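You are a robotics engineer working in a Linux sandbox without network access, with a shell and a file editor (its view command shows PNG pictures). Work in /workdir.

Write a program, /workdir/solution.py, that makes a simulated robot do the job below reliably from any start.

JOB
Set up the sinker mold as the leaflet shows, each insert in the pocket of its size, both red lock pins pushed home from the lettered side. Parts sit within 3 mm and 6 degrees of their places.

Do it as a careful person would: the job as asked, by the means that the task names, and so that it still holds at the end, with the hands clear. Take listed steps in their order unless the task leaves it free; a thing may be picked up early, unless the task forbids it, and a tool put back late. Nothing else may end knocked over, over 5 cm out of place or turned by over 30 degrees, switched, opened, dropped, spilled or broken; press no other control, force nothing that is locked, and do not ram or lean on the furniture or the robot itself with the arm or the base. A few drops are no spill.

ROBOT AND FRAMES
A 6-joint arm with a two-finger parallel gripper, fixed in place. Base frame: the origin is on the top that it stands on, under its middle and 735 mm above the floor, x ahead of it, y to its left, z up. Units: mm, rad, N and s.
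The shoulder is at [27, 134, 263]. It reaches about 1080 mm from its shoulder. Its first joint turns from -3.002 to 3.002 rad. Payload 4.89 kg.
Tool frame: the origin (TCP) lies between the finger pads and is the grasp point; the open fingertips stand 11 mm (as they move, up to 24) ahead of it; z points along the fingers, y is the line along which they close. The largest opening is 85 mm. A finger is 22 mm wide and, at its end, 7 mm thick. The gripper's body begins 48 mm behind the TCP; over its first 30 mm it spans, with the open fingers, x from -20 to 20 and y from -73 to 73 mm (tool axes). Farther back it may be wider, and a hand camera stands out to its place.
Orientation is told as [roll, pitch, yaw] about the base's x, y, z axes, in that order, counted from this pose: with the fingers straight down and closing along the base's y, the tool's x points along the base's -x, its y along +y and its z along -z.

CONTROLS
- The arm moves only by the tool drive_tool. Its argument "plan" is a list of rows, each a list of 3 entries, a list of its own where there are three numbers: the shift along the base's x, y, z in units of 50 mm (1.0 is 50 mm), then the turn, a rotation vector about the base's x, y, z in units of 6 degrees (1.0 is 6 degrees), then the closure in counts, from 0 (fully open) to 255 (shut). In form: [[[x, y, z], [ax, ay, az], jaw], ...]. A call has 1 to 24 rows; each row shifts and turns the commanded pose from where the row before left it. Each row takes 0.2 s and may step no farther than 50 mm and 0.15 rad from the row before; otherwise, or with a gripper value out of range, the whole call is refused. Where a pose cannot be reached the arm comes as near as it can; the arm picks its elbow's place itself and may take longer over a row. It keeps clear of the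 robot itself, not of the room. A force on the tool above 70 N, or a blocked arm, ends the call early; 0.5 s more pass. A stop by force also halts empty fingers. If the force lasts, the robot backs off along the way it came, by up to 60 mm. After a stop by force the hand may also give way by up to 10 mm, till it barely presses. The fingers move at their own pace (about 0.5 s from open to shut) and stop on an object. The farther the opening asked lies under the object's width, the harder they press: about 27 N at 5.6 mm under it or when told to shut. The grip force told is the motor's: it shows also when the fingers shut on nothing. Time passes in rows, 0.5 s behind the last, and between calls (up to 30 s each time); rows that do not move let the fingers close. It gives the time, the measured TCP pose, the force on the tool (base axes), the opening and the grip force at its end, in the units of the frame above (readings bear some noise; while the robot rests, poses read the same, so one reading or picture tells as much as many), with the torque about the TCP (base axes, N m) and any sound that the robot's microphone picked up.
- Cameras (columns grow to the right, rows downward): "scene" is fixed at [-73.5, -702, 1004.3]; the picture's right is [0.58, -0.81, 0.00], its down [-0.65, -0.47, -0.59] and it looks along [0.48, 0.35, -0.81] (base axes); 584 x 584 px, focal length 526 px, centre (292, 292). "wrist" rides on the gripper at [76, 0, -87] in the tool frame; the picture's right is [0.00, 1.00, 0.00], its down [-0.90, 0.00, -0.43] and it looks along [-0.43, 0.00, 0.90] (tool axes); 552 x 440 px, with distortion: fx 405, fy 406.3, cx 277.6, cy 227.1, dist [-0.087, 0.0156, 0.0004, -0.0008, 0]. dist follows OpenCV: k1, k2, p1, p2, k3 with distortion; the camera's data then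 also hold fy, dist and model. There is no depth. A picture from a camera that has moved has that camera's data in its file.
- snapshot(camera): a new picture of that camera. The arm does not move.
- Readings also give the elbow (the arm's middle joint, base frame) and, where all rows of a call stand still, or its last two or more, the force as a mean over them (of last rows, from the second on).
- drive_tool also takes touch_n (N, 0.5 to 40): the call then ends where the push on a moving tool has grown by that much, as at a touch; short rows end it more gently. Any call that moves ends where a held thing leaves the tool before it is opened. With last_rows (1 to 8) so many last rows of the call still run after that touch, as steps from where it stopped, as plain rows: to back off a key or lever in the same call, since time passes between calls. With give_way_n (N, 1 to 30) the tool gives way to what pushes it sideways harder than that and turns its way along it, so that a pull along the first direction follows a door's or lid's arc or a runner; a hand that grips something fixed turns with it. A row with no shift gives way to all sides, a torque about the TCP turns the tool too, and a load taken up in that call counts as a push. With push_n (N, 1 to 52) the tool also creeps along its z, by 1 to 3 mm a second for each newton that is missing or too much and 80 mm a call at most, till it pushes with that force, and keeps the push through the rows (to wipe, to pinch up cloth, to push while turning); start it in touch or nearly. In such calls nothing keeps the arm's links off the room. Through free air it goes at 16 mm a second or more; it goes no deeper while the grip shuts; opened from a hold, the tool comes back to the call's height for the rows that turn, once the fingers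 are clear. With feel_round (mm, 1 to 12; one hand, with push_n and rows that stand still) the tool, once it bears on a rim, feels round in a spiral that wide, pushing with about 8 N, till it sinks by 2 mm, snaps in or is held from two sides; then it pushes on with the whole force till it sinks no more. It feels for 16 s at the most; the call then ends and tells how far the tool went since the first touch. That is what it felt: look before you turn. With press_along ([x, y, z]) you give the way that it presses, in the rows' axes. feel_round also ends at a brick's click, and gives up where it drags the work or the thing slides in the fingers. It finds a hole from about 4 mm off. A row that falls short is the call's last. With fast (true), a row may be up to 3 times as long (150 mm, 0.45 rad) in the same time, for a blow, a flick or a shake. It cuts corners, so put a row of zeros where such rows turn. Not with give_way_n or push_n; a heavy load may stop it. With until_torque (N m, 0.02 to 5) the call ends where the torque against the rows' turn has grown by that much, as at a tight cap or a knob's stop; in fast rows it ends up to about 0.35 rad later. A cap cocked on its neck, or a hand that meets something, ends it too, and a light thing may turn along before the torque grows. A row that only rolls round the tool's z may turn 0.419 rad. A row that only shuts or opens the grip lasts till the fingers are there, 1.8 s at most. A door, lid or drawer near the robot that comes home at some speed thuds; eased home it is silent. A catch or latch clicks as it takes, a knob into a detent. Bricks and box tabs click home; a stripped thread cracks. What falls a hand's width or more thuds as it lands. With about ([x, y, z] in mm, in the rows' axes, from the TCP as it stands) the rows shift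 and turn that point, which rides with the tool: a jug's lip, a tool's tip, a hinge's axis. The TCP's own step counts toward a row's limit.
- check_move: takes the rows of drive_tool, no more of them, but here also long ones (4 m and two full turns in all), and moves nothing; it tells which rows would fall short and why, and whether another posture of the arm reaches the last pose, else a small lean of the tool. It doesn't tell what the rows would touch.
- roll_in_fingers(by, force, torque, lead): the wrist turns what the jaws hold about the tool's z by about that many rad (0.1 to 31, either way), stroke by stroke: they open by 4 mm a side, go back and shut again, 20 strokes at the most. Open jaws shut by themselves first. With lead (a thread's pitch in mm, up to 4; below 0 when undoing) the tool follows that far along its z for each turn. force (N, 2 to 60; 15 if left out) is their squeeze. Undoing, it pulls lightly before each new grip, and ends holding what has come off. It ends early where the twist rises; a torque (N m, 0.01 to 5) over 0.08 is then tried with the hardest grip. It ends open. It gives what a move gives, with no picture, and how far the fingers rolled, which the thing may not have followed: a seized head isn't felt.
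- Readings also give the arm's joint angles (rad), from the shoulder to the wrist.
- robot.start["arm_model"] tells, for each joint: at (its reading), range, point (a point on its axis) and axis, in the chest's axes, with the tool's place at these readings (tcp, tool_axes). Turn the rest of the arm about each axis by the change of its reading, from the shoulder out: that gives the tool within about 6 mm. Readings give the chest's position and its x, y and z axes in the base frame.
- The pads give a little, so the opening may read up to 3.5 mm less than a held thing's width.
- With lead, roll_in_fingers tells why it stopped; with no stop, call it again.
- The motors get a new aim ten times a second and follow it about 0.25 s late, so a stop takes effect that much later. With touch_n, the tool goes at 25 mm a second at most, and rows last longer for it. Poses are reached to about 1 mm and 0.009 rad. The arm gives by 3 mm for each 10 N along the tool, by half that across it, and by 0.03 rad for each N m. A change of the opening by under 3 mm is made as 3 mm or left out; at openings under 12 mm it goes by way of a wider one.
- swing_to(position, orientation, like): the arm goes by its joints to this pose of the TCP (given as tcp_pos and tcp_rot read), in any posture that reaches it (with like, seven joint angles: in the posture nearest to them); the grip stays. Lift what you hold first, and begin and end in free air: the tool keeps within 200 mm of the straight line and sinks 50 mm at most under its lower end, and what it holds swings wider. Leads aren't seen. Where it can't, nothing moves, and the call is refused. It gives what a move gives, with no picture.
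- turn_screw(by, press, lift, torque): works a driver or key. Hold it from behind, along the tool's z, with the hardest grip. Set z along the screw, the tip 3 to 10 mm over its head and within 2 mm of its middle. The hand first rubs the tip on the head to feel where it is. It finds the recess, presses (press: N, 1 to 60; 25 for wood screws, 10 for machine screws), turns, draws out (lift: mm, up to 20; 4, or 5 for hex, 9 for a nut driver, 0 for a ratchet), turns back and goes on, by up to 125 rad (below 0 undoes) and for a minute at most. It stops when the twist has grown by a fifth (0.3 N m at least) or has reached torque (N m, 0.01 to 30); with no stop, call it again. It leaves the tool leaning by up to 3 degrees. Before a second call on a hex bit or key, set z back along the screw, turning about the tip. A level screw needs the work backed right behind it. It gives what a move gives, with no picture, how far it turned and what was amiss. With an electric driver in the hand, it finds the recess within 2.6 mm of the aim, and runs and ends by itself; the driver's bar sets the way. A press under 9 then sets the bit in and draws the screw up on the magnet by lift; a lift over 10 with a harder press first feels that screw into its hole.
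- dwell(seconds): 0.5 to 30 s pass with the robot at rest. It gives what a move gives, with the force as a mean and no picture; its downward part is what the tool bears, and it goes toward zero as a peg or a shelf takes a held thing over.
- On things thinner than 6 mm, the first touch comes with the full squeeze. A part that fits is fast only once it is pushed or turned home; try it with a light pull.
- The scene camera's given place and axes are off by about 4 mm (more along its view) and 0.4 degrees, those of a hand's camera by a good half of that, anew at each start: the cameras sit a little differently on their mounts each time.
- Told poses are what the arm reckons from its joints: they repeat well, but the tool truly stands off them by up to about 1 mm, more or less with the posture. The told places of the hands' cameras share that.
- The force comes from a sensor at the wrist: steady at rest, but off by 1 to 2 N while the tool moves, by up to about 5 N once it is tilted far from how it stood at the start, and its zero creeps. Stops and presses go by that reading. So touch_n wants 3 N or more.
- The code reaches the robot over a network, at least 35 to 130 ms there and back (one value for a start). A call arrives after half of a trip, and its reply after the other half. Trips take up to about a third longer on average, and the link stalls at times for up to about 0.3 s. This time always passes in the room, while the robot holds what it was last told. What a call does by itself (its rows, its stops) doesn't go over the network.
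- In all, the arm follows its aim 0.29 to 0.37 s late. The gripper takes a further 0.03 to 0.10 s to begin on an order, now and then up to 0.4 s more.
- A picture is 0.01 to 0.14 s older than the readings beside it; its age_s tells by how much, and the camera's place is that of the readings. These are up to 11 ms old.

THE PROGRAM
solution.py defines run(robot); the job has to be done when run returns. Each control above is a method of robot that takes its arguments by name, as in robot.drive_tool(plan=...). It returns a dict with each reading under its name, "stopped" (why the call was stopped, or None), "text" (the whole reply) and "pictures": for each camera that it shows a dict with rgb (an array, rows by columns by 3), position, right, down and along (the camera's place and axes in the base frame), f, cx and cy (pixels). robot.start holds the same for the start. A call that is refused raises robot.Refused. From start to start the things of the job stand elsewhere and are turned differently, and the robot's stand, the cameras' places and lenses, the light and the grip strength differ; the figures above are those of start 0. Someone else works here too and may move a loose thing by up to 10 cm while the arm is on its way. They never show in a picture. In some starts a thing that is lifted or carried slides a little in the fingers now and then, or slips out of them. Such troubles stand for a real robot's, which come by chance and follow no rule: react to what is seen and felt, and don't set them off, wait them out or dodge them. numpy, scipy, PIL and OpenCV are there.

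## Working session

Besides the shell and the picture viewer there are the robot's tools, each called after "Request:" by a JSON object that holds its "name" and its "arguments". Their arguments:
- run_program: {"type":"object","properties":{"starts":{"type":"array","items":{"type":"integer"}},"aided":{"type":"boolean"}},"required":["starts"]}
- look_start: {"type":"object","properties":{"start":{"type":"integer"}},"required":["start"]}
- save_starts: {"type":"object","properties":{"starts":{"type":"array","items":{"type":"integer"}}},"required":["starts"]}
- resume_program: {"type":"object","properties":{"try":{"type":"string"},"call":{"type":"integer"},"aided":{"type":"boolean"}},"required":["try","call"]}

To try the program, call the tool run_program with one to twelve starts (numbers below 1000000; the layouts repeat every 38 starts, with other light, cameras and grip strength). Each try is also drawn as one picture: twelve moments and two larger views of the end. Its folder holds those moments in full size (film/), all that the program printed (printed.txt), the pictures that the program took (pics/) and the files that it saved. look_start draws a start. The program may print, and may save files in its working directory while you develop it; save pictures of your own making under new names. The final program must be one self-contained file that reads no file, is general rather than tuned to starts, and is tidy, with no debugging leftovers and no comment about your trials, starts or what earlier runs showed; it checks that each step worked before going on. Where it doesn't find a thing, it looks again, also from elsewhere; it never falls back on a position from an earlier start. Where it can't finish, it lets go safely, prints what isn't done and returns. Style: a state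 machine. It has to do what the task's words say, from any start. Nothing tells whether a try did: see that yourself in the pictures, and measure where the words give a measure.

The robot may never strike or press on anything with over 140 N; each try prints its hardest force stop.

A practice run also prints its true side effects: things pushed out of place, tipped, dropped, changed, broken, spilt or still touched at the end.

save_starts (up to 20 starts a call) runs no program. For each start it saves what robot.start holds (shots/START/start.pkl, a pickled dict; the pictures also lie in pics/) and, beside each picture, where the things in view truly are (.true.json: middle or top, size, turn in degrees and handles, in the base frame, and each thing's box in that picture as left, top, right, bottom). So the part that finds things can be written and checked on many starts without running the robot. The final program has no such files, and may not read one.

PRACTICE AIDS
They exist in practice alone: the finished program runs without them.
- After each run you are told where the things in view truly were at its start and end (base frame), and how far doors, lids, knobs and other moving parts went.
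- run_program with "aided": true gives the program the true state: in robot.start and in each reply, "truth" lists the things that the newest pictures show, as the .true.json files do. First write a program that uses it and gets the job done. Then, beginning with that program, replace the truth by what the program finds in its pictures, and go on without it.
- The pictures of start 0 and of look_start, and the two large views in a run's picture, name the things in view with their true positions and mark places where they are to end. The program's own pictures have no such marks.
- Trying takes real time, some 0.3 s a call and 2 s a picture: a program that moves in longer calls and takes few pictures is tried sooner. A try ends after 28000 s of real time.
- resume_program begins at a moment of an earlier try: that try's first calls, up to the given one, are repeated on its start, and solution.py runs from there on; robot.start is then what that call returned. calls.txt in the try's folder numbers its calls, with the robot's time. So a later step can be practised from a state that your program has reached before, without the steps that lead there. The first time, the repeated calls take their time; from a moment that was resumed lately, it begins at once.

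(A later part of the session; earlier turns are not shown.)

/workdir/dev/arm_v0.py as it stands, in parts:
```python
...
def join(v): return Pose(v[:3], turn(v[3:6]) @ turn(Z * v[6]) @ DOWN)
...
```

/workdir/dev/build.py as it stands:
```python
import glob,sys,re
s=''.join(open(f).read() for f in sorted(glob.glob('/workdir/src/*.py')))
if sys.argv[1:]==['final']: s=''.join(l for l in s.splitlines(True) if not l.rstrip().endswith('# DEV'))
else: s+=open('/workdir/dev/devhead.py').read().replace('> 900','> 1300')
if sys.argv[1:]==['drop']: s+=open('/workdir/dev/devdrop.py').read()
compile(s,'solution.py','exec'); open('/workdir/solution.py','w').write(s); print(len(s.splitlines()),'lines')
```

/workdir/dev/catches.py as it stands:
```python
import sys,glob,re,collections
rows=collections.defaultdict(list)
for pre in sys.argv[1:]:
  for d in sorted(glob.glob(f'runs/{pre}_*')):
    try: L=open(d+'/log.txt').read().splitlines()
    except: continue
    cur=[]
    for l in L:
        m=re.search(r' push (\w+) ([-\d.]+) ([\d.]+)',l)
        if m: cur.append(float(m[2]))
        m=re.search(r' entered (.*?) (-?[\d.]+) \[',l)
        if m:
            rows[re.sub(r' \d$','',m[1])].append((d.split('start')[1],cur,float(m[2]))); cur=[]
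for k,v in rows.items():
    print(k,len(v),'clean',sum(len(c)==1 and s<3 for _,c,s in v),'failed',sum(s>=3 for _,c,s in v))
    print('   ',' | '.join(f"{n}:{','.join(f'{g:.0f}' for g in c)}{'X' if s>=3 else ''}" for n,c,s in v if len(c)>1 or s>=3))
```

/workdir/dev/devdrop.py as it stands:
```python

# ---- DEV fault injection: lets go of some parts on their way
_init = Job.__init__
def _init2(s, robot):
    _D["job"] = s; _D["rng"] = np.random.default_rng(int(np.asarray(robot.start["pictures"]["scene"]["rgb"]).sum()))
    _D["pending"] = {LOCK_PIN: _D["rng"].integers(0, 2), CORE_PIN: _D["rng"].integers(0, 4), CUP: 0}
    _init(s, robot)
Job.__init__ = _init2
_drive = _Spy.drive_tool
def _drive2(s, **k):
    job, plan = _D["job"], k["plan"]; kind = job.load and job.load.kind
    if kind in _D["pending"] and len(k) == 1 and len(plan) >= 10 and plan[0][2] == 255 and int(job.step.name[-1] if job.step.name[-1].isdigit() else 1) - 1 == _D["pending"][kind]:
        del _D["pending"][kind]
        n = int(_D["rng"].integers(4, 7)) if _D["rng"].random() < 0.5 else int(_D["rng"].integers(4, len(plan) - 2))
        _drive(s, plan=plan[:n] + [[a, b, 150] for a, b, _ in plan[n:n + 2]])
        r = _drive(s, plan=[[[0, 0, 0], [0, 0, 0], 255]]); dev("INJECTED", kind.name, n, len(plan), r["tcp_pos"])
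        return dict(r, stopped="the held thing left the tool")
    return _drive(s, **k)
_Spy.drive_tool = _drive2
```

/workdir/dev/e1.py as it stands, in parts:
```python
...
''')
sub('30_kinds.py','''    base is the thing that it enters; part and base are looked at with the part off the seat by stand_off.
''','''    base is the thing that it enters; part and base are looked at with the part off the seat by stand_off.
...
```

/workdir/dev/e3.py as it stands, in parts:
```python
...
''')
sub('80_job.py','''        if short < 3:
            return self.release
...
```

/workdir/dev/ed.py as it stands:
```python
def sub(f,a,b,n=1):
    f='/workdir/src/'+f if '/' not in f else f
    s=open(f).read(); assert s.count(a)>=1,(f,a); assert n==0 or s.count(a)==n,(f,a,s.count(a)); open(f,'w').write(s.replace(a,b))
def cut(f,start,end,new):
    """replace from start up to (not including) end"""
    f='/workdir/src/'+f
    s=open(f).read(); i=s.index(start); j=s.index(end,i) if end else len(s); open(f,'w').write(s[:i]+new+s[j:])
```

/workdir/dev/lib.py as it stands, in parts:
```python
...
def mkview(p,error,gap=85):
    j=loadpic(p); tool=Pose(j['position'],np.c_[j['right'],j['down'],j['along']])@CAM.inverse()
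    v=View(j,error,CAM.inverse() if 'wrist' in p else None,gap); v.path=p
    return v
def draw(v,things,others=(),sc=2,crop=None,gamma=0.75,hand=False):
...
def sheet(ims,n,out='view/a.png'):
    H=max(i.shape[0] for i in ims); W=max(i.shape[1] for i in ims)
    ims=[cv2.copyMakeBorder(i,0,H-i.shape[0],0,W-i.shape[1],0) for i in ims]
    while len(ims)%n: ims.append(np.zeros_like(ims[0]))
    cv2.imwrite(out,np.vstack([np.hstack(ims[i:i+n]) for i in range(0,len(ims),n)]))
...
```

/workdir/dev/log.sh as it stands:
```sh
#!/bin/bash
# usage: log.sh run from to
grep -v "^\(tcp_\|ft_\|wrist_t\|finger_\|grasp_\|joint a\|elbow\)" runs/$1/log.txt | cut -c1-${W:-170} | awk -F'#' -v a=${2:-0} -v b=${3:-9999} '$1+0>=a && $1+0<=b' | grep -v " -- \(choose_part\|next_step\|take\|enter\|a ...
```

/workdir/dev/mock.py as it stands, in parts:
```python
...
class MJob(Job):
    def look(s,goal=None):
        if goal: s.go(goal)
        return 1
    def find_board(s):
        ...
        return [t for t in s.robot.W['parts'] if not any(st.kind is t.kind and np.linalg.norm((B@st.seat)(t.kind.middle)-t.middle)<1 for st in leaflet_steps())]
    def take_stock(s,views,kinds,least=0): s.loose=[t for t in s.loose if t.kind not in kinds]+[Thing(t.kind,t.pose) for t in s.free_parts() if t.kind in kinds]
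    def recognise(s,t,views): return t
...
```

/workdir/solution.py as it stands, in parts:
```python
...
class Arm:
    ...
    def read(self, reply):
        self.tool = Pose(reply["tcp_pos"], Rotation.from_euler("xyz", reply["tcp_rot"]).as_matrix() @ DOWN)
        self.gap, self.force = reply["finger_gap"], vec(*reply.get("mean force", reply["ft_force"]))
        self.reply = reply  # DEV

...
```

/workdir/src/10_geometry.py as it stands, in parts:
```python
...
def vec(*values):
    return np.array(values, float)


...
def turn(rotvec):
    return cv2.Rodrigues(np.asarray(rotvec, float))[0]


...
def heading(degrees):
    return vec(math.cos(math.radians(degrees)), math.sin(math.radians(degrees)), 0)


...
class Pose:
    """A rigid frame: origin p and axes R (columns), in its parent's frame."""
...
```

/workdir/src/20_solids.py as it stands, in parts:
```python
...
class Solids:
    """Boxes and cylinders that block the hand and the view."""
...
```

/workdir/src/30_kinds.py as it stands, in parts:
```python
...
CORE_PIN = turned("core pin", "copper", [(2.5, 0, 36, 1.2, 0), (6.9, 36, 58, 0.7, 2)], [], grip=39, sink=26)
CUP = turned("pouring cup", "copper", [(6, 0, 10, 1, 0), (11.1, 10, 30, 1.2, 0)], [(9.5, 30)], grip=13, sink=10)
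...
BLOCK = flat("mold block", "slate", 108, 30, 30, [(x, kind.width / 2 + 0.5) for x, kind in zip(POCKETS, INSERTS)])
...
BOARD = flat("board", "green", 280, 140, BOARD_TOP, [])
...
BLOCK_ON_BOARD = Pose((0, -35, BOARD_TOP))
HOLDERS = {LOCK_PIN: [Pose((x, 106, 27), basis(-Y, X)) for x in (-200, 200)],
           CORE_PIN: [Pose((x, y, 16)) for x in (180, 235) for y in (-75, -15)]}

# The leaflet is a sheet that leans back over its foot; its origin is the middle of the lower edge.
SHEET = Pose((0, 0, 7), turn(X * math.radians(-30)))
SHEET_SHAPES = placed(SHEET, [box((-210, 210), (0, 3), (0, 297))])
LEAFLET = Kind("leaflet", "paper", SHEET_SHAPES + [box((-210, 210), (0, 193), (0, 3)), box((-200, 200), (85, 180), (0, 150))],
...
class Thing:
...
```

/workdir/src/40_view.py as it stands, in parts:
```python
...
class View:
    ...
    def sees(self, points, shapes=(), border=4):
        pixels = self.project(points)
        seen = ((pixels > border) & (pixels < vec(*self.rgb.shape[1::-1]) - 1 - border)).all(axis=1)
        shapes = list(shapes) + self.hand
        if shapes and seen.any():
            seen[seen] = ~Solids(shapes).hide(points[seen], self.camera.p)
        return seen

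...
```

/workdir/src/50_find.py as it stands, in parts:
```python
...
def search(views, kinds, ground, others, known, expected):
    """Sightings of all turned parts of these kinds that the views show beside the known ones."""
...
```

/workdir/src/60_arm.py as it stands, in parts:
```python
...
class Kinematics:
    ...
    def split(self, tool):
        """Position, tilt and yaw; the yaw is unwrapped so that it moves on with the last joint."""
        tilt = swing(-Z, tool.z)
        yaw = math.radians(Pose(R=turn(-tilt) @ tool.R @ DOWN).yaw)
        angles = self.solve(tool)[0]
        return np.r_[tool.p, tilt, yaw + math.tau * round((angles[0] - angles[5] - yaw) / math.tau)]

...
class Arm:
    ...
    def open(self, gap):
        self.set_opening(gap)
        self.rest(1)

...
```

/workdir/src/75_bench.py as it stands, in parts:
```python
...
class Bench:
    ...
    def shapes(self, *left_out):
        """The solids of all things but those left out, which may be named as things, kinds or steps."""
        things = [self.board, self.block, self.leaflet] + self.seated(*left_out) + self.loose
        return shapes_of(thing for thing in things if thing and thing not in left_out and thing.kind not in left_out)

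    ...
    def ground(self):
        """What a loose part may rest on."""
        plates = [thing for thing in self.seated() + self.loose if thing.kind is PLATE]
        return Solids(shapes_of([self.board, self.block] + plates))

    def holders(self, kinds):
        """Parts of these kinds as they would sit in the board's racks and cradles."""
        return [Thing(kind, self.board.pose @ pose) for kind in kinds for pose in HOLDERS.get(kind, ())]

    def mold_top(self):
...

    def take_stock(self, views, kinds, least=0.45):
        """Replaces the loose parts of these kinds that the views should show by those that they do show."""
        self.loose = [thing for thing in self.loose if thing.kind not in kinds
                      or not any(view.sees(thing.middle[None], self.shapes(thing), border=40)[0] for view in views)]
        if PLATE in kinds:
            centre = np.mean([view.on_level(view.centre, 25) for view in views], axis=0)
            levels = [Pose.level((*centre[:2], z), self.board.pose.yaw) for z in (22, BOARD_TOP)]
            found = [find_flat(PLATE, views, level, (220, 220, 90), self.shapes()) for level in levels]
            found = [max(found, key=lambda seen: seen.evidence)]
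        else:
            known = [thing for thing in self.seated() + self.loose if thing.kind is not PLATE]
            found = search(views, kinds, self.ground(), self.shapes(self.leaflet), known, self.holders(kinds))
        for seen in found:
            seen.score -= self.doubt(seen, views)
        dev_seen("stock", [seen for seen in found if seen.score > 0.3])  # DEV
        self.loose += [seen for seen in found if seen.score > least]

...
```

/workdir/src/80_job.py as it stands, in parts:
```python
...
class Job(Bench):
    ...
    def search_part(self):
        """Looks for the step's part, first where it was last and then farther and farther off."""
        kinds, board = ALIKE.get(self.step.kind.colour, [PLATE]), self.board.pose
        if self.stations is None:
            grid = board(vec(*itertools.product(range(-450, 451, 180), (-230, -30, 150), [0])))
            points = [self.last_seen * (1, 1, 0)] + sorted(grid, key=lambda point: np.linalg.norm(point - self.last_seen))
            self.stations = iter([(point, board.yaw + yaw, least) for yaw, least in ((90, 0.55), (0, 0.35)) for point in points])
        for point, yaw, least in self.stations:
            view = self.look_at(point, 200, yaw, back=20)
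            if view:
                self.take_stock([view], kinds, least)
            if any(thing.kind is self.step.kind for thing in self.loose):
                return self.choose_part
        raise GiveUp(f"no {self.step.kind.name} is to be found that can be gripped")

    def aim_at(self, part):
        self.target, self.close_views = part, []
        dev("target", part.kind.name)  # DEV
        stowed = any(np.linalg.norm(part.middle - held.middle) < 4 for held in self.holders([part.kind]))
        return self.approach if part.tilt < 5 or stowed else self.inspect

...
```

```bash
cd /workdir; sed -i 's/^        return 1$/        return type("V",(),dict(camera=Pose(R=DOWN)))/' dev/mock.py; OMP_NUM_THREADS=1 python dev/mock.py 1 0.02 25 6 4; W=120 dev/log.sh 022_start102 84 110 | head -20;  W=120 dev/log.sh 022_start93 235 275 | grep -v "sideways" | head -24
```

```text
Not done (no headway in check_seat): core pin 1, core pin 2, core pin 3, core pin 4, pouring cup.
   stuck on core pin board [ 495. -262.    0.] 0.0 local [-176.73  -11.73   18.9 ] [0.71 0.71 0.  ]
  layout 25: clock 762 cpu 45 set_down 8 make_room 0 back_off 0 slide 0 drops 10 leeway 9
The mold is set up.
  layout 6: clock 967 cpu 50 set_down 11 make_room 0 back_off 0 slide 2 drops 10 leeway 5
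The mold is set up.
  layout 4: clock 622 cpu 82 set_down 8 make_room 0 back_off 0 slide 2 drops 4 leeway 1
84#39   load 0.85 0.85 [-0.74  0.2   0.26] [ 0.03 -0.22 -0.02] T[-1.3  0.6 -0. ] t0
84#39 mold mold block 0.76 371 [-0.78  0.19 -0.22] -0.16
84#39 mold mold block 0.76 372 [-0.73  0.2  -0.25] -0.16
93#43 push False 21.00 21.50 [-0.03 -0.14  1.12]
93#43 entered 1/4 oz insert 0.50 [0.6  0.21 0.39]
93#43 -- release
95#46 seated? 1/4 oz insert 0.62 57 [-0.03 -0.06  2.93] 2.40
103#50 mold mold block 0.78 1056 [0.68 0.49 0.29] 0.17
103#50 mold mold block 0.78 1056 [0.66 0.48 0.33] 0.17
103#50 seated? 1/4 oz insert 0.76 168 [-0.21 -0.11  0.05] 2.03
103#50 target 1/2 oz insert
103#50 grip [ 351.51 -175.98   56.32] [-0.01  0.   -1.  ] [-0.86 -0.5   0.01] 40 [-0.   -0.   44.32]
106#52   recognise 1/2 oz insert [ 352.8 -175.6   30. ] tilt 0 yaw -2.1 0.75 T[-0.2  0.4 -0. ] t0 (0.75 161)
238#125   load 0.62 0.62 [ 1.68  0.   -3.78] [-0.    7.08  0.  ] T[-0.7  0.7 -1.7] t3
238#125 mold sprue plate 0.94 252 [-0.69  0.07 -0.01] -0.01
238#125 mold mold block 0.75 163 [-0.14  0.07 -0.02] -0.32
246#129 push False 26.40 29.50 [ 0.15 -0.38 -0.17]
250#131 wiggled 26.90 [ 1.75 -3.38 -3.37]
252#132 push False 30.40 29.50 [ 0.95  2.72 -1.57]
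252#132 entered lock pin 2 -0.90 [ 0.83  0.4  -0.9 ]
252#132 -- release
256#135 seated? lock pin 2 0.61 114 [ 0.06 -0.1  -0.98] 0.74
256#135 target core pin
256#135 grip [ 675.19 -275.02   78.32] [-0.   -0.01 -1.  ] [-0.26  0.97 -0.01] 29.80 [ 0.    0.   63.18]
259#137   recognise core pin [ 675.  -275.6   44.1] tilt 1 yaw -3.2 0.93 T[-0.   0.4 -0.9] t2 (0.93 68)
265#140 held 13.50 [0.77 0.24 0.48] [-0.01 -0.28  0.5 ] [0. 0. 1.]
269#142   load 0.92 0.92 [-0.61  0.   -0.14] [-0.   -1.05  0.  ] T[ 0.3  0.7 -0.3] t1
269#142 mold sprue plate 0.86 184 [-0.54  2.57  0.11] 1.20
269#142 mold sprue plate 0.86 183 [-0.54  2.58  0.11] 1.21
```

```bash
cd /workdir; cat > dev/t33.py <<'E'
import glob,re
for d in sorted(glob.glob('runs/019_*')+glob.glob('runs/02[023]_*')):
    t=None;out=[];g=''
    for l in open(d+'/log.txt'):
        if ' target ' in l: t=l.split(' target ')[1].strip()
        if t!='lock pin': continue
        if ' grip ' in l: g=re.findall(r'\[(.*?)\]',l)[1].split()[1]
        if '  load' in l:
            a=re.findall(r'\[(.*?)\]',l); out.append(f"({float(g):.1f}) {float(a[1].split()[1]):.1f}/{l.split()[-1]}")
        m=re.search(r' push \w+ ([\d.]+)',l)
        if m and 8<float(m[1])<28.5: out.append('BIND')
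    print(d[5:8]+d[14:],' '.join(out),end=' | ')
E
python dev/t33.py
```

```text
01938 (0.7) 0.2/t0 (0.3) 0.9/t1 BIND | 01943 (0.7) 1.4/t0 (0.3) 0.8/t1 | 01944 (0.7) 0.6/t1 (0.3) 0.8/t1 | 01950 (0.7) 1.1/t0 BIND (0.5) 0.3/t1 | 01956 (0.7) -19.7/t35 (0.7) 2.0/t12 (0.5) 0.8/t1 | 01957 (0.5) 0.6/t0 (0.3) 1.3/t0 | 01960 (0.7) 0.7/t1 (0.5) 1.1/t1 | 01963 (0.7) 0.7/t1 (0.5) 1.3/t0 | 01966 (0.7) 0.6/t0 (0.3) 1.0/t0 | 01967 (0.7) 0.4/t0 (0.5) 0.8/t5 (0.5) 0.6/t4 | 01968 (0.7) 0.5/t0 (0.5) 1.1/t1 | 01970 (0.7) 0.6/t0 (0.3) 0.6/t1 (0.3) 0.5/t1 | 02040 (0.7) 0.8/t1 (0.5) 1.0/t0 | 02041 (0.7) 0.7/t0 (0.5) 1.0/t1 | 02045 (0.7) 1.3/t1 BIND (0.3) 1.1/t1 | 02047 (0.7) 1.7/t0 (0.3) 0.6/t1 | 02048 (0.7) 0.5/t0 BIND (0.5) 1.2/t1 | 02049 (0.7) 1.3/t4 (0.5) -1.1/t1 | 02051 (0.7) 1.6/t0 (0.5) 1.3/t1 | 02052 (0.7) 0.4/t0 (0.5) 1.5/t1 | 02053 (0.7) -0.3/t1 (0.3) 1.0/t1 | 02063 (0.7) 0.6/t0 (0.5) 1.2/t0 | 02067 (0.7) -0.3/t5 (0.5) 0.4/t1 | 022100 (0.7) 0.3/t1 (0.3) 1.0/t1 | 022102 (0.7) 2.3/t1 (0.5) 0.5/t1 | 022103 (0.7) 1.9/t0 (0.5) 0.3/t1 | 022107 (0.7) 2.2/t0 (0.5) 0.8/t0 | 02251 (0.7) 0.1/t0 (0.5) 1.1/t1 | 02252 (0.7) 0.8/t0 (0.5) 1.1/t1 | 02263 (0.7) -0.4/t0 (0.5) 1.2/t1 | 02284 (0.7) 1.2/t1 (0.5) 0.7/t1 | 02292 (0.7) 1.3/t0 (0.3) 0.4/t1 | 02293 (0.7) 1.6/t0 (0.5) 7.1/t3 BIND | 02296 (0.7) 0.1/t0 (0.3) 0.7/t1 | 02297 (0.7) 0.7/t1 (0.3) 0.9/t1 | 023110 (0.7) 1.2/t61 (0.3) 0.9/t0 | 023111 (0.7) 2.3/t85 (0.3) 7.3/t3 BIND BIND BIND | 023112 (0.7) 1.6/t0 (-0.3) 0.4/t12 | 023113 (0.0) 0.5/t21 (0.5) 0.9/t0 BIND | 02376 (0.7) 1.4/t1 (0.5) 2.1/t94 | 02377 (0.7) 0.5/t1 (0.3) 0.8/t0 | 02380  | 02382 (0.7) 0.3/t1 (0.2) 2.5/t110 | 
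```

```bash
cd /workdir; OMP_NUM_THREADS=1 python dev/mock.py 1 0.02 25 v > /tmp/m.txt; n=$(grep -n "target core pin" /tmp/m.txt | head -1 | cut -d: -f1); tail -n +$n /tmp/m.txt | grep -v "not arrived\|dropped\|DROPPED\|choose_part\|inspect\|approach\|-- take" | cut -c1-130 | head -48
```

```text
255 target core pin
255 grip [ 675.   -277.     79.18] [ 0. -0. -1.] [-0.26  0.97 -0.  ] 29.8 [ 0.    0.   63.18]
261 held 13.3 [0.03 0.   0.02] [0. 0. 0.] [0. 0. 1.]
261 -- align
265 -- after_drop
266 -- search_part
270 target core pin
275 grip [ 417.82 -355.44   33.08] [-0.  0. -1.] [-0.26 -0.97 -0.  ] 74.0 [  0.   -29.    14.18]
282 held 57.5 [0.02 0.   0.02] [0. 0. 0.] [0. 0. 1.]
282 -- align
282 -- set_down
288 set down [ 0.   -0.02 -4.6 ]
290 target core pin
295 grip [ 315.12 -372.     38.88] [ 0.71 -0.   -0.71] [ 0.71 -0.    0.71] 29.8 [30.33 -0.   58.59]
306 held 13.3 [0.   0.   0.03] [0. 0. 0.] [0. 0. 1.]
306 -- align
313 -- enter
314 -- after_drop
315 -- check_seat
322 -- search_part
325 target core pin
342 grip [ 476.19 -377.45   38.88] [ 0.5   0.5  -0.71] [0.5  0.5  0.71] 29.8 [30.33  0.   58.59]
353 held 13.3 [-0.01  0.    0.04] [0. 0. 0.] [0. 0. 1.]
353 -- align
358 -- after_drop
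359 -- check_seat
368 -- search_part
371 target core pin
376 grip [ 380.38 -357.69   38.88] [ 0.67  0.22 -0.71] [0.67 0.22 0.71] 29.8 [30.33  0.   58.59]
387 held 13.3 [-0.04  0.    0.01] [0. 0. 0.] [0. 0. 1.]
387 -- align
390 -- after_drop
391 -- check_seat
402 -- search_part
406 target core pin
422 grip [ 410.58 -395.97   38.88] [-0.2   0.68 -0.71] [-0.2   0.68  0.71] 29.8 [30.33  0.   58.59]
433 held 13.3 [-0.    0.    0.04] [0. 0. 0.] [0. 0. 1.]
433 -- align
440 -- after_drop
441 -- check_seat
448 -- search_part
451 target core pin
456 grip [ 462.69 -389.97   38.18] [ 0.  0. -1.] [-0.92  0.39  0.  ] 29.8 [-47.     0.    19.28]
462 held 13.3 [0.01 0.   0.  ] [0. 0. 0.] [0. 0. 1.]
462 -- align
462 -- set_down
467 set down [-0.02 -0.   -4.6 ]
470 target core pin
```

```bash
cd /workdir; python dev/build.py drop; mkdir -p dev/old/src025; cp src/*.py dev/old/src025/
```

```text
1747 lines
```

Request:
{"name": "run_program", "arguments": {"starts": [80,82,93,111,85,88], "aided": true}}

```text
start 80: the program ran to its end; ended at 834 s after 355 calls; force stops 0; side effects: none; picture: runs/025_start80/film.png
truly, at the start (base frame, mm): quarter ounce insert middle [532.0, -288.0, 30.0], turned -15.0 degrees; half ounce insert middle [396.0, -153.0, 12.0], turned 177.0 degrees; one ounce insert middle [365.0, -406.0, 30.0], turned 99.0 degrees; two ounce insert middle [233.0, -427.0, 30.0], turned -119.0 degrees; sprue plate middle [435.0, -227.0, 28.0], turned 0.0 degrees; lock pin middle [245.0, -235.0, 27.0], turned 0.0 degrees; lock pin middle [645.0, -235.0, 27.0], turned 0.0 degrees; core pin middle [625.0, -386.0, 45.0], turned 0.0 degrees; core pin middle [679.0, -387.0, 45.0], turned 0.0 degrees; core pin middle [625.0, -326.0,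 45.0], turned 0.0 degrees; core pin middle [680.0, -326.0, 45.0], turned 0.0 degrees; pouring cup middle [218.0, -173.0, 27.0], turned -25.0 degrees; mold leaflet middle [485.0, -36.0, 133.0], turned 0.0 degrees; mold parts board middle [445.0, -312.0, 21.0], turned 0.0 degrees; mold block middle [445.0, -347.0, 50.0], turned 0.0 degrees
truly, at the end (base frame, mm): one ounce insert middle [465.0, -347.0, 42.0], turned 174.0 degrees; two ounce insert middle [505.0, -347.0, 42.0], turned 92.0 degrees; sprue plate middle [445.0, -347.0, 66.0], turned 0.0 degrees; lock pin middle [351.0, -358.0, 75.0], turned 0.0 degrees; lock pin middle [540.0, -358.0, 75.0], turned -177.0 degrees; core pin middle [425.0, -346.0, 65.0], turned -15.0 degrees; core pin middle [466.0, -347.0, 65.0], turned -90.0 degrees; core pin middle [385.0, -347.0, 65.0], turned 57.0 degrees; core pin middle [688.0, -327.0, 64.0], turned -14.0 degrees; pouring cup middle [218.0, -173.0, 27.0], turned -25.0 degrees; mold leaflet middle [486.0, -36.0, 133.0], turned -1.0 degrees
Not done (no core pin is to be found that can be gripped): core pin 4, pouring cup.

start 82: the program ran to its end; ended at 815 s after 398 calls; force stops 0; side effects: none; picture: runs/025_start82/film.png
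truly, at the start (base frame, mm): quarter ounce insert middle [243.0, -469.0, 18.0], turned -136.0 degrees; half ounce insert middle [125.0, -367.0, 12.0], turned -94.0 degrees; one ounce insert middle [304.0, -483.0, 14.0], turned 180.0 degrees; two ounce insert middle [439.0, -430.0, 30.0], turned 36.0 degrees; sprue plate middle [435.0, -227.0, 28.0], turned 0.0 degrees; lock pin middle [245.0, -235.0, 27.0], turned 0.0 degrees; lock pin middle [645.0, -235.0, 27.0], turned 0.0 degrees; core pin middle [625.0, -386.0, 45.0], turned 0.0 degrees; core pin middle [679.0, -387.0, 45.0], turned 0.0 degrees; core pin middle [625.0, -326.0, 45.0], turned 0.0 degrees; core pin middle [680.0, -326.0, 45.0], turned 0.0 degrees; pouring cup middle [255.0, -331.0, 27.0], turned 128.0 degrees; mold leaflet middle [430.0, -34.0, 133.0], turned 5.0 degrees
truly, at the end (base frame, mm): sprue plate middle [445.0, -347.0, 66.0], turned 0.0 degrees; lock pin middle [352.0, -359.0, 75.0], turned 2.0 degrees; lock pin middle [539.0, -358.0, 75.0], turned 1.0 degrees; core pin middle [425.0, -347.0, 65.0], turned -131.0 degrees; core pin middle [506.0, -347.0, 65.0], turned 164.0 degrees; core pin middle [386.0, -347.0, 65.0], turned 76.0 degrees; core pin middle [465.0, -347.0, 65.0], turned -17.0 degrees; pouring cup middle [445.0, -347.0, 77.0], turned -118.0 degrees; mold leaflet middle [432.0, -35.0, 133.0], turned 6.0 degrees
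The mold is set up.

start 93: the program ran to its end; ended at 651 s after 320 calls; force stops 0; side effects: none; picture: runs/025_start93/film.png
truly, at the start (base frame, mm): quarter ounce insert middle [547.0, -109.0, 18.0], turned 98.0 degrees; half ounce insert middle [161.0, -259.0, 18.0], turned 38.0 degrees; one ounce insert middle [428.0, -234.0, 30.0], turned 67.0 degrees; two ounce insert middle [303.0, -436.0, 18.0], turned 31.0 degrees; sprue plate middle [485.0, -177.0, 28.0], turned 0.0 degrees; lock pin middle [295.0, -185.0, 27.0], turned 0.0 degrees; lock pin middle [695.0, -185.0, 27.0], turned 0.0 degrees; core pin middle [675.0, -336.0, 45.0], turned 0.0 degrees; core pin middle [729.0, -337.0, 45.0], turned 0.0 degrees; core pin middle [675.0, -276.0, 45.0], turned 0.0 degrees; core pin middle [730.0, -276.0, 45.0], turned 0.0 degrees; pouring cup middle [484.0, -103.0, 15.0], turned -88.0 degrees; mold leaflet middle [473.0, 26.0, 133.0], turned -2.0 degrees; mold parts board middle [495.0, -262.0, 21.0], turned 0.0 degrees
truly, at the end (base frame, mm): sprue plate middle [494.0, -297.0, 66.0], turned 0.0 degrees; lock pin middle [400.0, -309.0, 75.0], turned -1.0 degrees; lock pin middle [589.0, -308.0, 75.0], turned 1.0 degrees; core pin middle [474.0, -296.0, 65.0], turned -52.0 degrees; core pin middle [554.0, -296.0, 65.0], turned 164.0 degrees; core pin middle [434.0, -297.0, 65.0], turned -164.0 degrees; core pin middle [513.0, -297.0, 65.0], turned -25.0 degrees; pouring cup middle [495.0, -297.0, 77.0], turned 162.0 degrees; mold leaflet middle [472.0, 27.0, 133.0], turned -1.0 degrees
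The mold is set up.

start 111: the program ran to its end; ended at 594 s after 314 calls; force stops 0; side effects: none; picture: runs/025_start111/film.png
truly, at the start (base frame, mm): quarter ounce insert middle [431.0, -285.0, 30.0], turned 117.0 degrees; half ounce insert middle [411.0, -485.0, 12.0], turned 178.0 degrees; one ounce insert middle [334.0, -481.0, 18.0], turned 123.0 degrees; two ounce insert middle [570.0, -411.0, 30.0], turned -24.0 degrees; sprue plate middle [485.0, -227.0, 28.0], turned 0.0 degrees; lock pin middle [295.0, -235.0, 27.0], turned 0.0 degrees; lock pin middle [695.0, -235.0, 27.0], turned 0.0 degrees; core pin middle [675.0, -386.0, 45.0], turned 0.0 degrees; core pin middle [729.0, -387.0, 45.0], turned 0.0 degrees; core pin middle [675.0, -326.0, 45.0], turned 0.0 degrees; core pin middle [730.0, -326.0, 45.0], turned 0.0 degrees; pouring cup middle [247.0, -385.0, 27.0], turned -70.0 degrees; mold leaflet middle [483.0, -32.0, 133.0], turned 4.0 degrees
truly, at the end (base frame, mm): sprue plate middle [495.0, -346.0, 66.0], turned 1.0 degrees; lock pin middle [401.0, -359.0, 75.0], turned 1.0 degrees; lock pin middle [589.0, -357.0, 75.0], turned -1.0 degrees; core pin middle [474.0, -347.0, 65.0], turned -15.0 degrees; core pin middle [555.0, -345.0, 65.0], turned 165.0 degrees; core pin middle [434.0, -347.0, 65.0], turned 75.0 degrees; core pin middle [514.0, -346.0, 65.0], turned -104.0 degrees; pouring cup middle [495.0, -346.0, 77.0], turned 3.0 degrees; mold leaflet middle [483.0, -33.0, 133.0], turned 4.0 degrees
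The mold is set up.

start 85: the program ran to its end; ended at 608 s after 270 calls; force stops 0; side effects: none; picture: runs/025_start85/film.png
truly, at the start (base frame, mm): quarter ounce insert middle [166.0, -438.0, 30.0], turned -104.0 degrees; half ounce insert middle [105.0, -346.0, 18.0], turned -112.0 degrees; one ounce insert middle [408.0, -420.0, 30.0], turned -10.0 degrees; two ounce insert middle [553.0, -415.0, 30.0], turned 20.0 degrees; sprue plate middle [435.0, -227.0, 28.0], turned 0.0 degrees; lock pin middle [245.0, -235.0, 27.0], turned 0.0 degrees; lock pin middle [645.0, -235.0, 27.0], turned 0.0 degrees; core pin middle [625.0, -386.0, 45.0], turned 0.0 degrees; core pin middle [679.0, -387.0, 45.0], turned 0.0 degrees; core pin middle [625.0, -326.0, 45.0], turned 0.0 degrees; core pin middle [680.0, -326.0, 45.0], turned 0.0 degrees; pouring cup middle [243.0, -388.0, 27.0], turned -100.0 degrees; mold block middle [445.0, -347.0, 50.0], turned 0.0 degrees; mold parts board middle [445.0, -312.0, 21.0], turned 0.0 degrees; mold leaflet middle [469.0, -22.0, 133.0], turned -2.0 degrees
truly, at the end (base frame, mm): sprue plate middle [446.0, -347.0, 66.0], turned 0.0 degrees; lock pin middle [-171.0, -313.0, 4.0], turned -13.0 degrees; lock pin middle [352.0, -358.0, 75.0], turned 0.0 degrees; core pin middle [625.0, -386.0, 45.0], turned 0.0 degrees; core pin middle [679.0, -387.0, 45.0], turned 0.0 degrees; core pin middle [625.0, -326.0, 45.0], turned 0.0 degrees; core pin middle [681.0, -326.0, 45.0], turned 0.0 degrees; pouring cup middle [243.0, -388.0, 27.0], turned -100.0 degrees; mold leaflet middle [470.0, -24.0, 133.0], turned -2.0 degrees
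Not done (no lock pin is to be found that can be gripped): lock pin 2, core pin 1, core pin 2, core pin 3, core pin 4, pouring cup.

start 88: the program ran to its end; ended at 769 s after 363 calls; force stops 0; side effects: none; picture: runs/025_start88/film.png
truly, at the start (base frame, mm): quarter ounce insert middle [420.0, -181.0, 30.0], turned 96.0 degrees; half ounce insert middle [126.0, -370.0, 18.0], turned 12.0 degrees; one ounce insert middle [278.0, -388.0, 30.0], turned 135.0 degrees; two ounce insert middle [470.0, -414.0, 30.0], turned 34.0 degrees; sprue plate middle [435.0, -227.0, 28.0], turned 0.0 degrees; lock pin middle [245.0, -235.0, 27.0], turned 0.0 degrees; lock pin middle [645.0, -235.0, 27.0], turned 0.0 degrees; core pin middle [625.0, -386.0, 45.0], turned 0.0 degrees; core pin middle [679.0, -387.0, 45.0], turned 0.0 degrees; core pin middle [625.0, -326.0, 45.0], turned 0.0 degrees; core pin middle [680.0, -326.0, 45.0], turned 0.0 degrees; pouring cup middle [150.0, -484.0, 11.0], turned 158.0 degrees; mold leaflet middle [429.0, -36.0, 133.0], turned -3.0 degrees; mold parts board middle [445.0, -312.0, 21.0], turned 0.0 degrees; mold block middle [445.0, -347.0, 50.0], turned 0.0 degrees
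truly, at the end (base frame, mm): sprue plate middle [445.0, -347.0, 66.0], turned 0.0 degrees; lock pin middle [539.0, -358.0, 75.0], turned -167.0 degrees; lock pin middle [351.0, -358.0, 75.0], turned 0.0 degrees; core pin middle [425.0, -347.0, 65.0], turned -15.0 degrees; core pin middle [465.0, -347.0, 65.0], turned -91.0 degrees; core pin middle [385.0, -347.0, 65.0], turned 75.0 degrees; core pin middle [505.0, -347.0, 65.0], turned 23.0 degrees; pouring cup middle [445.0, -347.0, 77.0], turned 11.0 degrees; mold leaflet middle [431.0, -37.0, 133.0], turned -4.0 degrees
The mold is set up.
```

```bash
cd /workdir; grep -H INJECT runs/025_start8[05]/log.txt | cut -c1-110; a=$(grep "INJECTED core" runs/025_start80/log.txt | cut -d'#' -f1); W=125 dev/log.sh 025_start80 $a 9999 | grep -v "mold sprue\|pouring cup" | head -36; echo; grep -h -c "press_home" runs/025_*/log.txt | tr '\n' ' '; grep -h "seated? lock" runs/025*/log.txt | sed 's/.*\[\(.*\)\].*/\1/' | awk '{printf "%.1f ",$3}'; python dev/catches.py 025 | grep -A1 "lock pin"
```

```text
runs/025_start80/log.txt:334#156 INJECTED lock pin 6 13 [592.2, -347.6, 122.9]
runs/025_start80/log.txt:456#214 INJECTED core pin 6 14 [595.7, -350.6, 162.5]
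runs/025_start85/log.txt:278#140 INJECTED lock pin 5 13 [272.7, -310.0, 122.5]
456#214 INJECTED core pin 6 14 [595.7, -350.6, 162.5]
456#214 not arrived [129.84  37.65  12.13  -0.01   0.     0.16] clock: 456.0
456#214 dropped 0.00 the held thing left the tool
456#214 -- after_drop
456#214 DROPPED
457#215 -- search_part
461#217   stock core pin [ 679.5 -387.5   44.9] tilt 0 yaw -0.3 0.86 T[ 0.5 -0.5 -0.1] t2
461#217   stock core pin [ 708.9 -303.7   18.9] tilt 90 yaw -56.9 0.52 T[ 20.9  23.3 -45.1] t20
461#217 target core pin
461#217 grip [ 679.5  -387.34   79.13] [ 0.   -0.01 -1.  ] [-0.   -1.    0.01] 29.80 [ 0.   -0.   63.18]
464#219   recognise core pin [ 679.8 -387.2   44.9] tilt 1 yaw 2.3 0.84 T[ 0.8 -0.2 -0.1] t2 (0.84 68)
470#222 held 13.90 [0.55 0.15 0.28] [0.3  0.4  0.61] [0. 0. 1.]
475#224   load 0.93 0.93 [-0.93 -0.   -0.57] [-0.   -0.91  0.  ] T[ 0.7  0.  -0.1] t1
486#228 push False 39.80 39.50 [ 0.17 -0.02  0.93]
486#228 entered core pin 3 -0.30 [ 0.29 -0.49 -0.52]
486#228 -- release
489#231 seated? core pin 3 0.99 68 [-0.01 -0.25  0.36] 0.37
489#231 -- search_part
500#237   stock core pin [ 754.3 -286.8   18.9] tilt 90 yaw -62.7 0.66 T[ 66.3  40.2 -45.1] t20
500#237 target core pin
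500#237 -- inspect
507#241   recognise core pin [ 724.8 -312.3    6.9] tilt 90 yaw -59.7 -0.04 T[ 36.8  14.7 -57.1] t20 (0.12 81)
507#241 -- search_part
543#255   stock core pin [ 846.  -207.6    6.9] tilt 90 yaw -35.2 0.57 T[158.  119.4 -57.1] t20
543#255 target core pin
543#255 -- inspect
552#259 -- search_part
597#271   stock core pin [ 862.2 -316.9    6.9] tilt 90 yaw -20.3 0.35 T[174.2  10.1 -57.1] t20
691#298   stock core pin [ 798.5 -325.5    6.9] tilt 90 yaw 176.1 0.55 T[110.5   1.5 -57.1] t20
691#298 target core pin
691#298 -- inspect
699#302   recognise core pin [ 800.3 -326.7    6.9] tilt 90 yaw -9.1 0.00 T[112.3   0.3 -57.1] t20 (0.00 132)
699#302 -- search_part
723#314   stock core pin [ 702.8 -327.6   18.9] tilt 90 yaw -72.1 0.40 T[ 14.8  -0.6 -45.1] t20
723#314 target core pin
723#314 -- inspect

0 0 0 0 0 0 0.1 0.0 0.6 0.6 0.3 0.1 0.2 -0.0 0.7 0.3 0.0 -0.1 -0.7 0.7 0.8 0.3 0.4 -0.8 -0.0 0.9 0.3 lock pin 12 clean 6 failed 2
    111:6,31 | 111:5,6,6X | 82:14,26,31 | 88:6,31 | 88:29,30 | 93:5,11,18,22X
```

View /workdir/runs/025_start80/film.png

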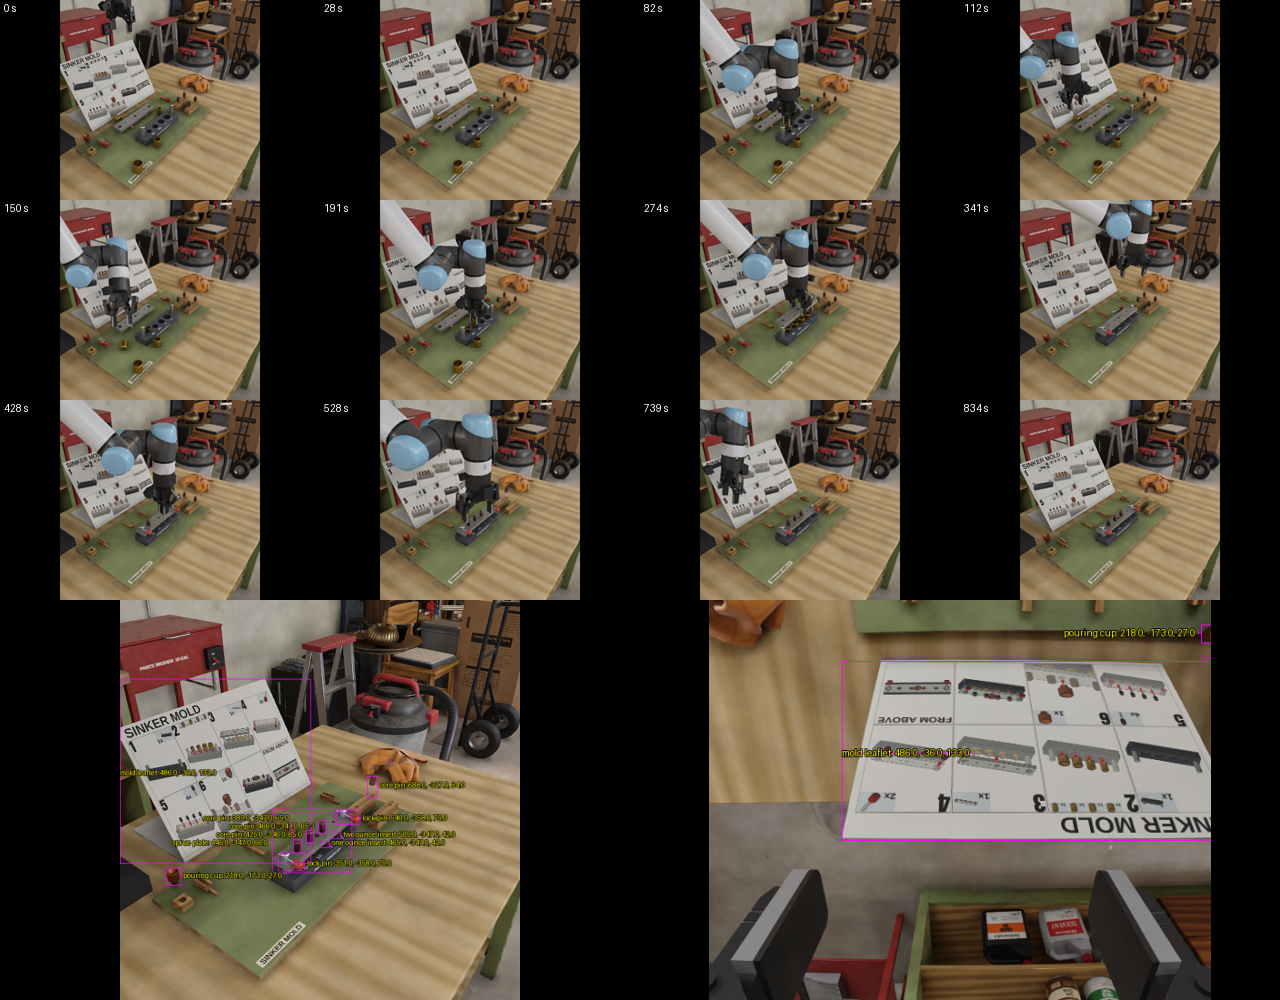

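```bash
cd /workdir; cat > dev/e4.py <<'E'
import sys; sys.path.insert(0,'dev')
from ed import *
sub('30_kinds.py','''           CORE_PIN: [Pose((x, y, 16)) for x in (180, 235) for y in (-75, -15)]}
''','''           CORE_PIN: [Pose((x, y, 16)) for x in (180, 235) for y in (-75, -15)]}
# A core pin that slips as it is drawn may catch aslant in the mouth of its hole.
ASLANT = {CORE_PIN: [hole @ Pose(Z * CORE_PIN.sink, turn(0.35 * heading(a))) @ Pose(-Z * 6)
                     for hole in HOLDERS[CORE_PIN] for a in range(0, 360, 45)]}
''')
sub('75_bench.py','''    def holders(self, kinds):
        """Parts of these kinds as they would sit in the board's racks and cradles."""
        return [Thing(kind, self.board.pose @ pose) for kind in kinds for pose in HOLDERS.get(kind, ())]
''','''    def stowed(self, kinds, ways):
        """Parts of these kinds as they would sit in the board's racks and cradles, in the given ways."""
        return [Thing(kind, self.board.pose @ pose) for kind in kinds for pose in ways.get(kind, ())]
''')
sub('75_bench.py','def take_stock(self, views, kinds, least=0.45):','def take_stock(self, views, kinds, least=0.45, aslant=False):')
sub('75_bench.py','''            found = search(views, kinds, self.ground(), self.shapes(self.leaflet), known, self.holders(kinds))
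''','''            expected = self.stowed(kinds, HOLDERS) + (self.stowed(kinds, ASLANT) if aslant else [])
            found = search(views, kinds, self.ground(), self.shapes(self.leaflet), known, expected)
''')
sub('80_job.py','self.take_stock([view], kinds, least)','self.take_stock([view], kinds, least, aslant=True)')
sub('80_job.py','for held in self.holders([part.kind]))','for held in self.stowed([part.kind], HOLDERS))')
sub('/workdir/dev/mock.py','kinds,least=0)','kinds,least=0,aslant=0)')
E
python dev/e4.py; cat > dev/t34.py <<'E'
import sys; sys.path.insert(0,'dev')
from lib import *
board=Thing(BOARD,Pose((445,-312,0))); block=Thing(BLOCK,board.pose@BLOCK_ON_BOARD)
l=[x for x in open('runs/025_start80/log.txt') if '  block mold' in x and '(' in x][-1]; err=np.array(l.rsplit('[',1)[1].strip(']\n').split(),float); print(err)
P=vec(688,-327,64); exp=[Thing(CORE_PIN,board.pose@p) for p in HOLDERS[CORE_PIN]+ASLANT[CORE_PIN]]; ims=[]
for p in sorted(glob.glob('runs/025_start80/pics/*wrist.png')):
    n=int(os.path.basename(p)[:3])
    if n<232 or n>330: continue
    v=mkview(p,err)
    if not v.sees(P[None],border=20)[0]: continue
    t0=time.process_time(); f=search([v],[CORE_PIN,CUP],Solids(board.shapes+block.shapes),board.shapes+block.shapes,[],exp)
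    print(n,round(time.process_time()-t0,1),[((s.middle-P).round().tolist(),round(s.tilt),round(s.score,2)) for s in f if s.kind is CORE_PIN and s.middle[0]>600])
    ims.append(draw(v,[s for s in f if s.middle[0]>600],sc=0.7))
sheet(ims[:6],3)
E
python dev/t34.py
```

```text
[ 1.13 -0.87  5.18 -0.21 -0.02 -0.23 -0.06]
244 2.7 [([-8.0, -60.0, -19.0], 1, np.float64(0.83)), ([-6.0, 1.0, -19.0], 0, np.float64(0.83)), ([201.0, -23.0, -57.0], 90, np.float64(0.56))]
253 1.0 [([1.0, 0.0, -0.0], 20, np.float64(0.88)), ([-8.0, -60.0, -19.0], 0, np.float64(0.85))]
255 1.0 [([1.0, 0.0, -0.0], 20, np.float64(0.84)), ([-8.0, -60.0, -19.0], 1, np.float64(0.84)), ([-8.0, -66.0, -0.0], 20, np.float64(0.42))]
275 2.7 [([1.0, 0.0, -0.0], 20, np.float64(0.83))]
277 2.0 [([1.0, 0.0, -0.0], 20, np.float64(0.81))]
279 1.8 [([1.0, 0.0, -0.0], 20, np.float64(0.84))]
294 2.5 [([1.0, -0.0, -0.0], 20, np.float64(0.77))]
```

```bash
cd /workdir; python dev/build.py final; python - <<'E'
import ast,re,collections
s=open('solution.py').read(); t=ast.parse(s)
names=collections.Counter(re.findall(r'[A-Za-z_][A-Za-z_0-9]*',s))
print('used once:',[n.name for n in ast.walk(t) if isinstance(n,(ast.FunctionDef,ast.ClassDef)) and names[n.name]<2],
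      [n.id for n in ast.walk(t) if isinstance(n,ast.Name) and isinstance(n.ctx,ast.Store) and names[n.id]<2],
      [n.attr for n in ast.walk(t) if isinstance(n,ast.Attribute) and isinstance(n.ctx,ast.Store) and names[n.attr]<2])
for f in ast.walk(t):
    if isinstance(f,ast.FunctionDef):
        st={n.id for n in ast.walk(f) if isinstance(n,ast.Name) and isinstance(n.ctx,ast.Store)}|{a.arg for a in f.args.args}
        ld={n.id for n in ast.walk(f) if isinstance(n,ast.Name) and isinstance(n.ctx,ast.Load)}
        if st-ld-{'_','self'}: print('unused in',f.name,st-ld-{'_','self'})
print('dev refs',re.findall(r'\bdev\w*|truth|open\(["\']',s))
for i,l in enumerate(s.splitlines(),1):
    if len(l)>122: print(i,len(l),l.strip()[:170])
E
```

```text
1663 lines
used once: ['__call__', '__matmul__', '__add__', '__sub__'] [] []
dev refs []
284 126 LEAFLET = Kind("leaflet", "paper", SHEET_SHAPES + [box((-210, 210), (0, 193), (0, 3)), box((-200, 200), (85, 180), (0, 150))],
337 123 return Kind("mold", BLOCK.colour, shapes_of(parts), [part.pose(cloud) for part in parts for cloud in part.kind.clouds],
479 123 shift = np.linalg.solve(weighted @ slopes + 4 * np.eye(3), weighted @ offset).clip((-2, -2, -0.6), (2, 2, 0.6))
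536 126 return [(border(x - margin, y - margin, 2 * z), kind.colour, 1), (border(x + margin, y + margin, 2 * z), kind.colour, -1)]
651 125 resting = [Sighting(fit(thing, views, RESTING, others, reaches=(5, 3, 2)), views, others, 0.04 * (thing not in favoured))
716 131 elbow = math.acos(np.clip((far ** 2 + high ** 2 - self.upper ** 2 - self.fore ** 2) / (2 * self.upper * self.fore), -1, 1))
717 124 shoulder = math.atan2(far, high) - math.atan2(self.fore * math.sin(elbow), self.upper + self.fore * math.cos(elbow))
740 127 count = math.ceil(max(np.linalg.norm((b - a)[:3]) / step, (np.linalg.norm((b - a)[3:6]) + abs(b - a)[6]) / 0.145, 0.1))
1181 124 misled = sum(thing.kind is seen.kind and np.linalg.norm(thing.middle - seen.middle) < 20 for thing in self.mistaken)
1223 123 view, slack = (view.ends_only(), (1, 0.01, 1, 0.01, 2, 0.01)) if kind in PINS else (view, (1, 0.4, 1, 0.3, 3, 0.3))
1342 124 leaflet = Thing(LEAFLET, Pose.level(seen.pose.p - view.camera.z * seen.pose.p[2] / view.camera.z[2], seen.pose.yaw))
1411 129 self.stations = iter([(point, board.yaw + yaw, least) for yaw, least in ((90, 0.55), (0, 0.35)) for point in points])
1443 123 seat, stand, move = itertools.tee(usable(plate_grips(part) if kind is PLATE else turned_grips(part, board.yaw)), 3)
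1542 123 seen = view and find_flat(top.kind, [view], around, (130, 130, 40), shapes_of(self.loose) + self.load_shapes(view))
```

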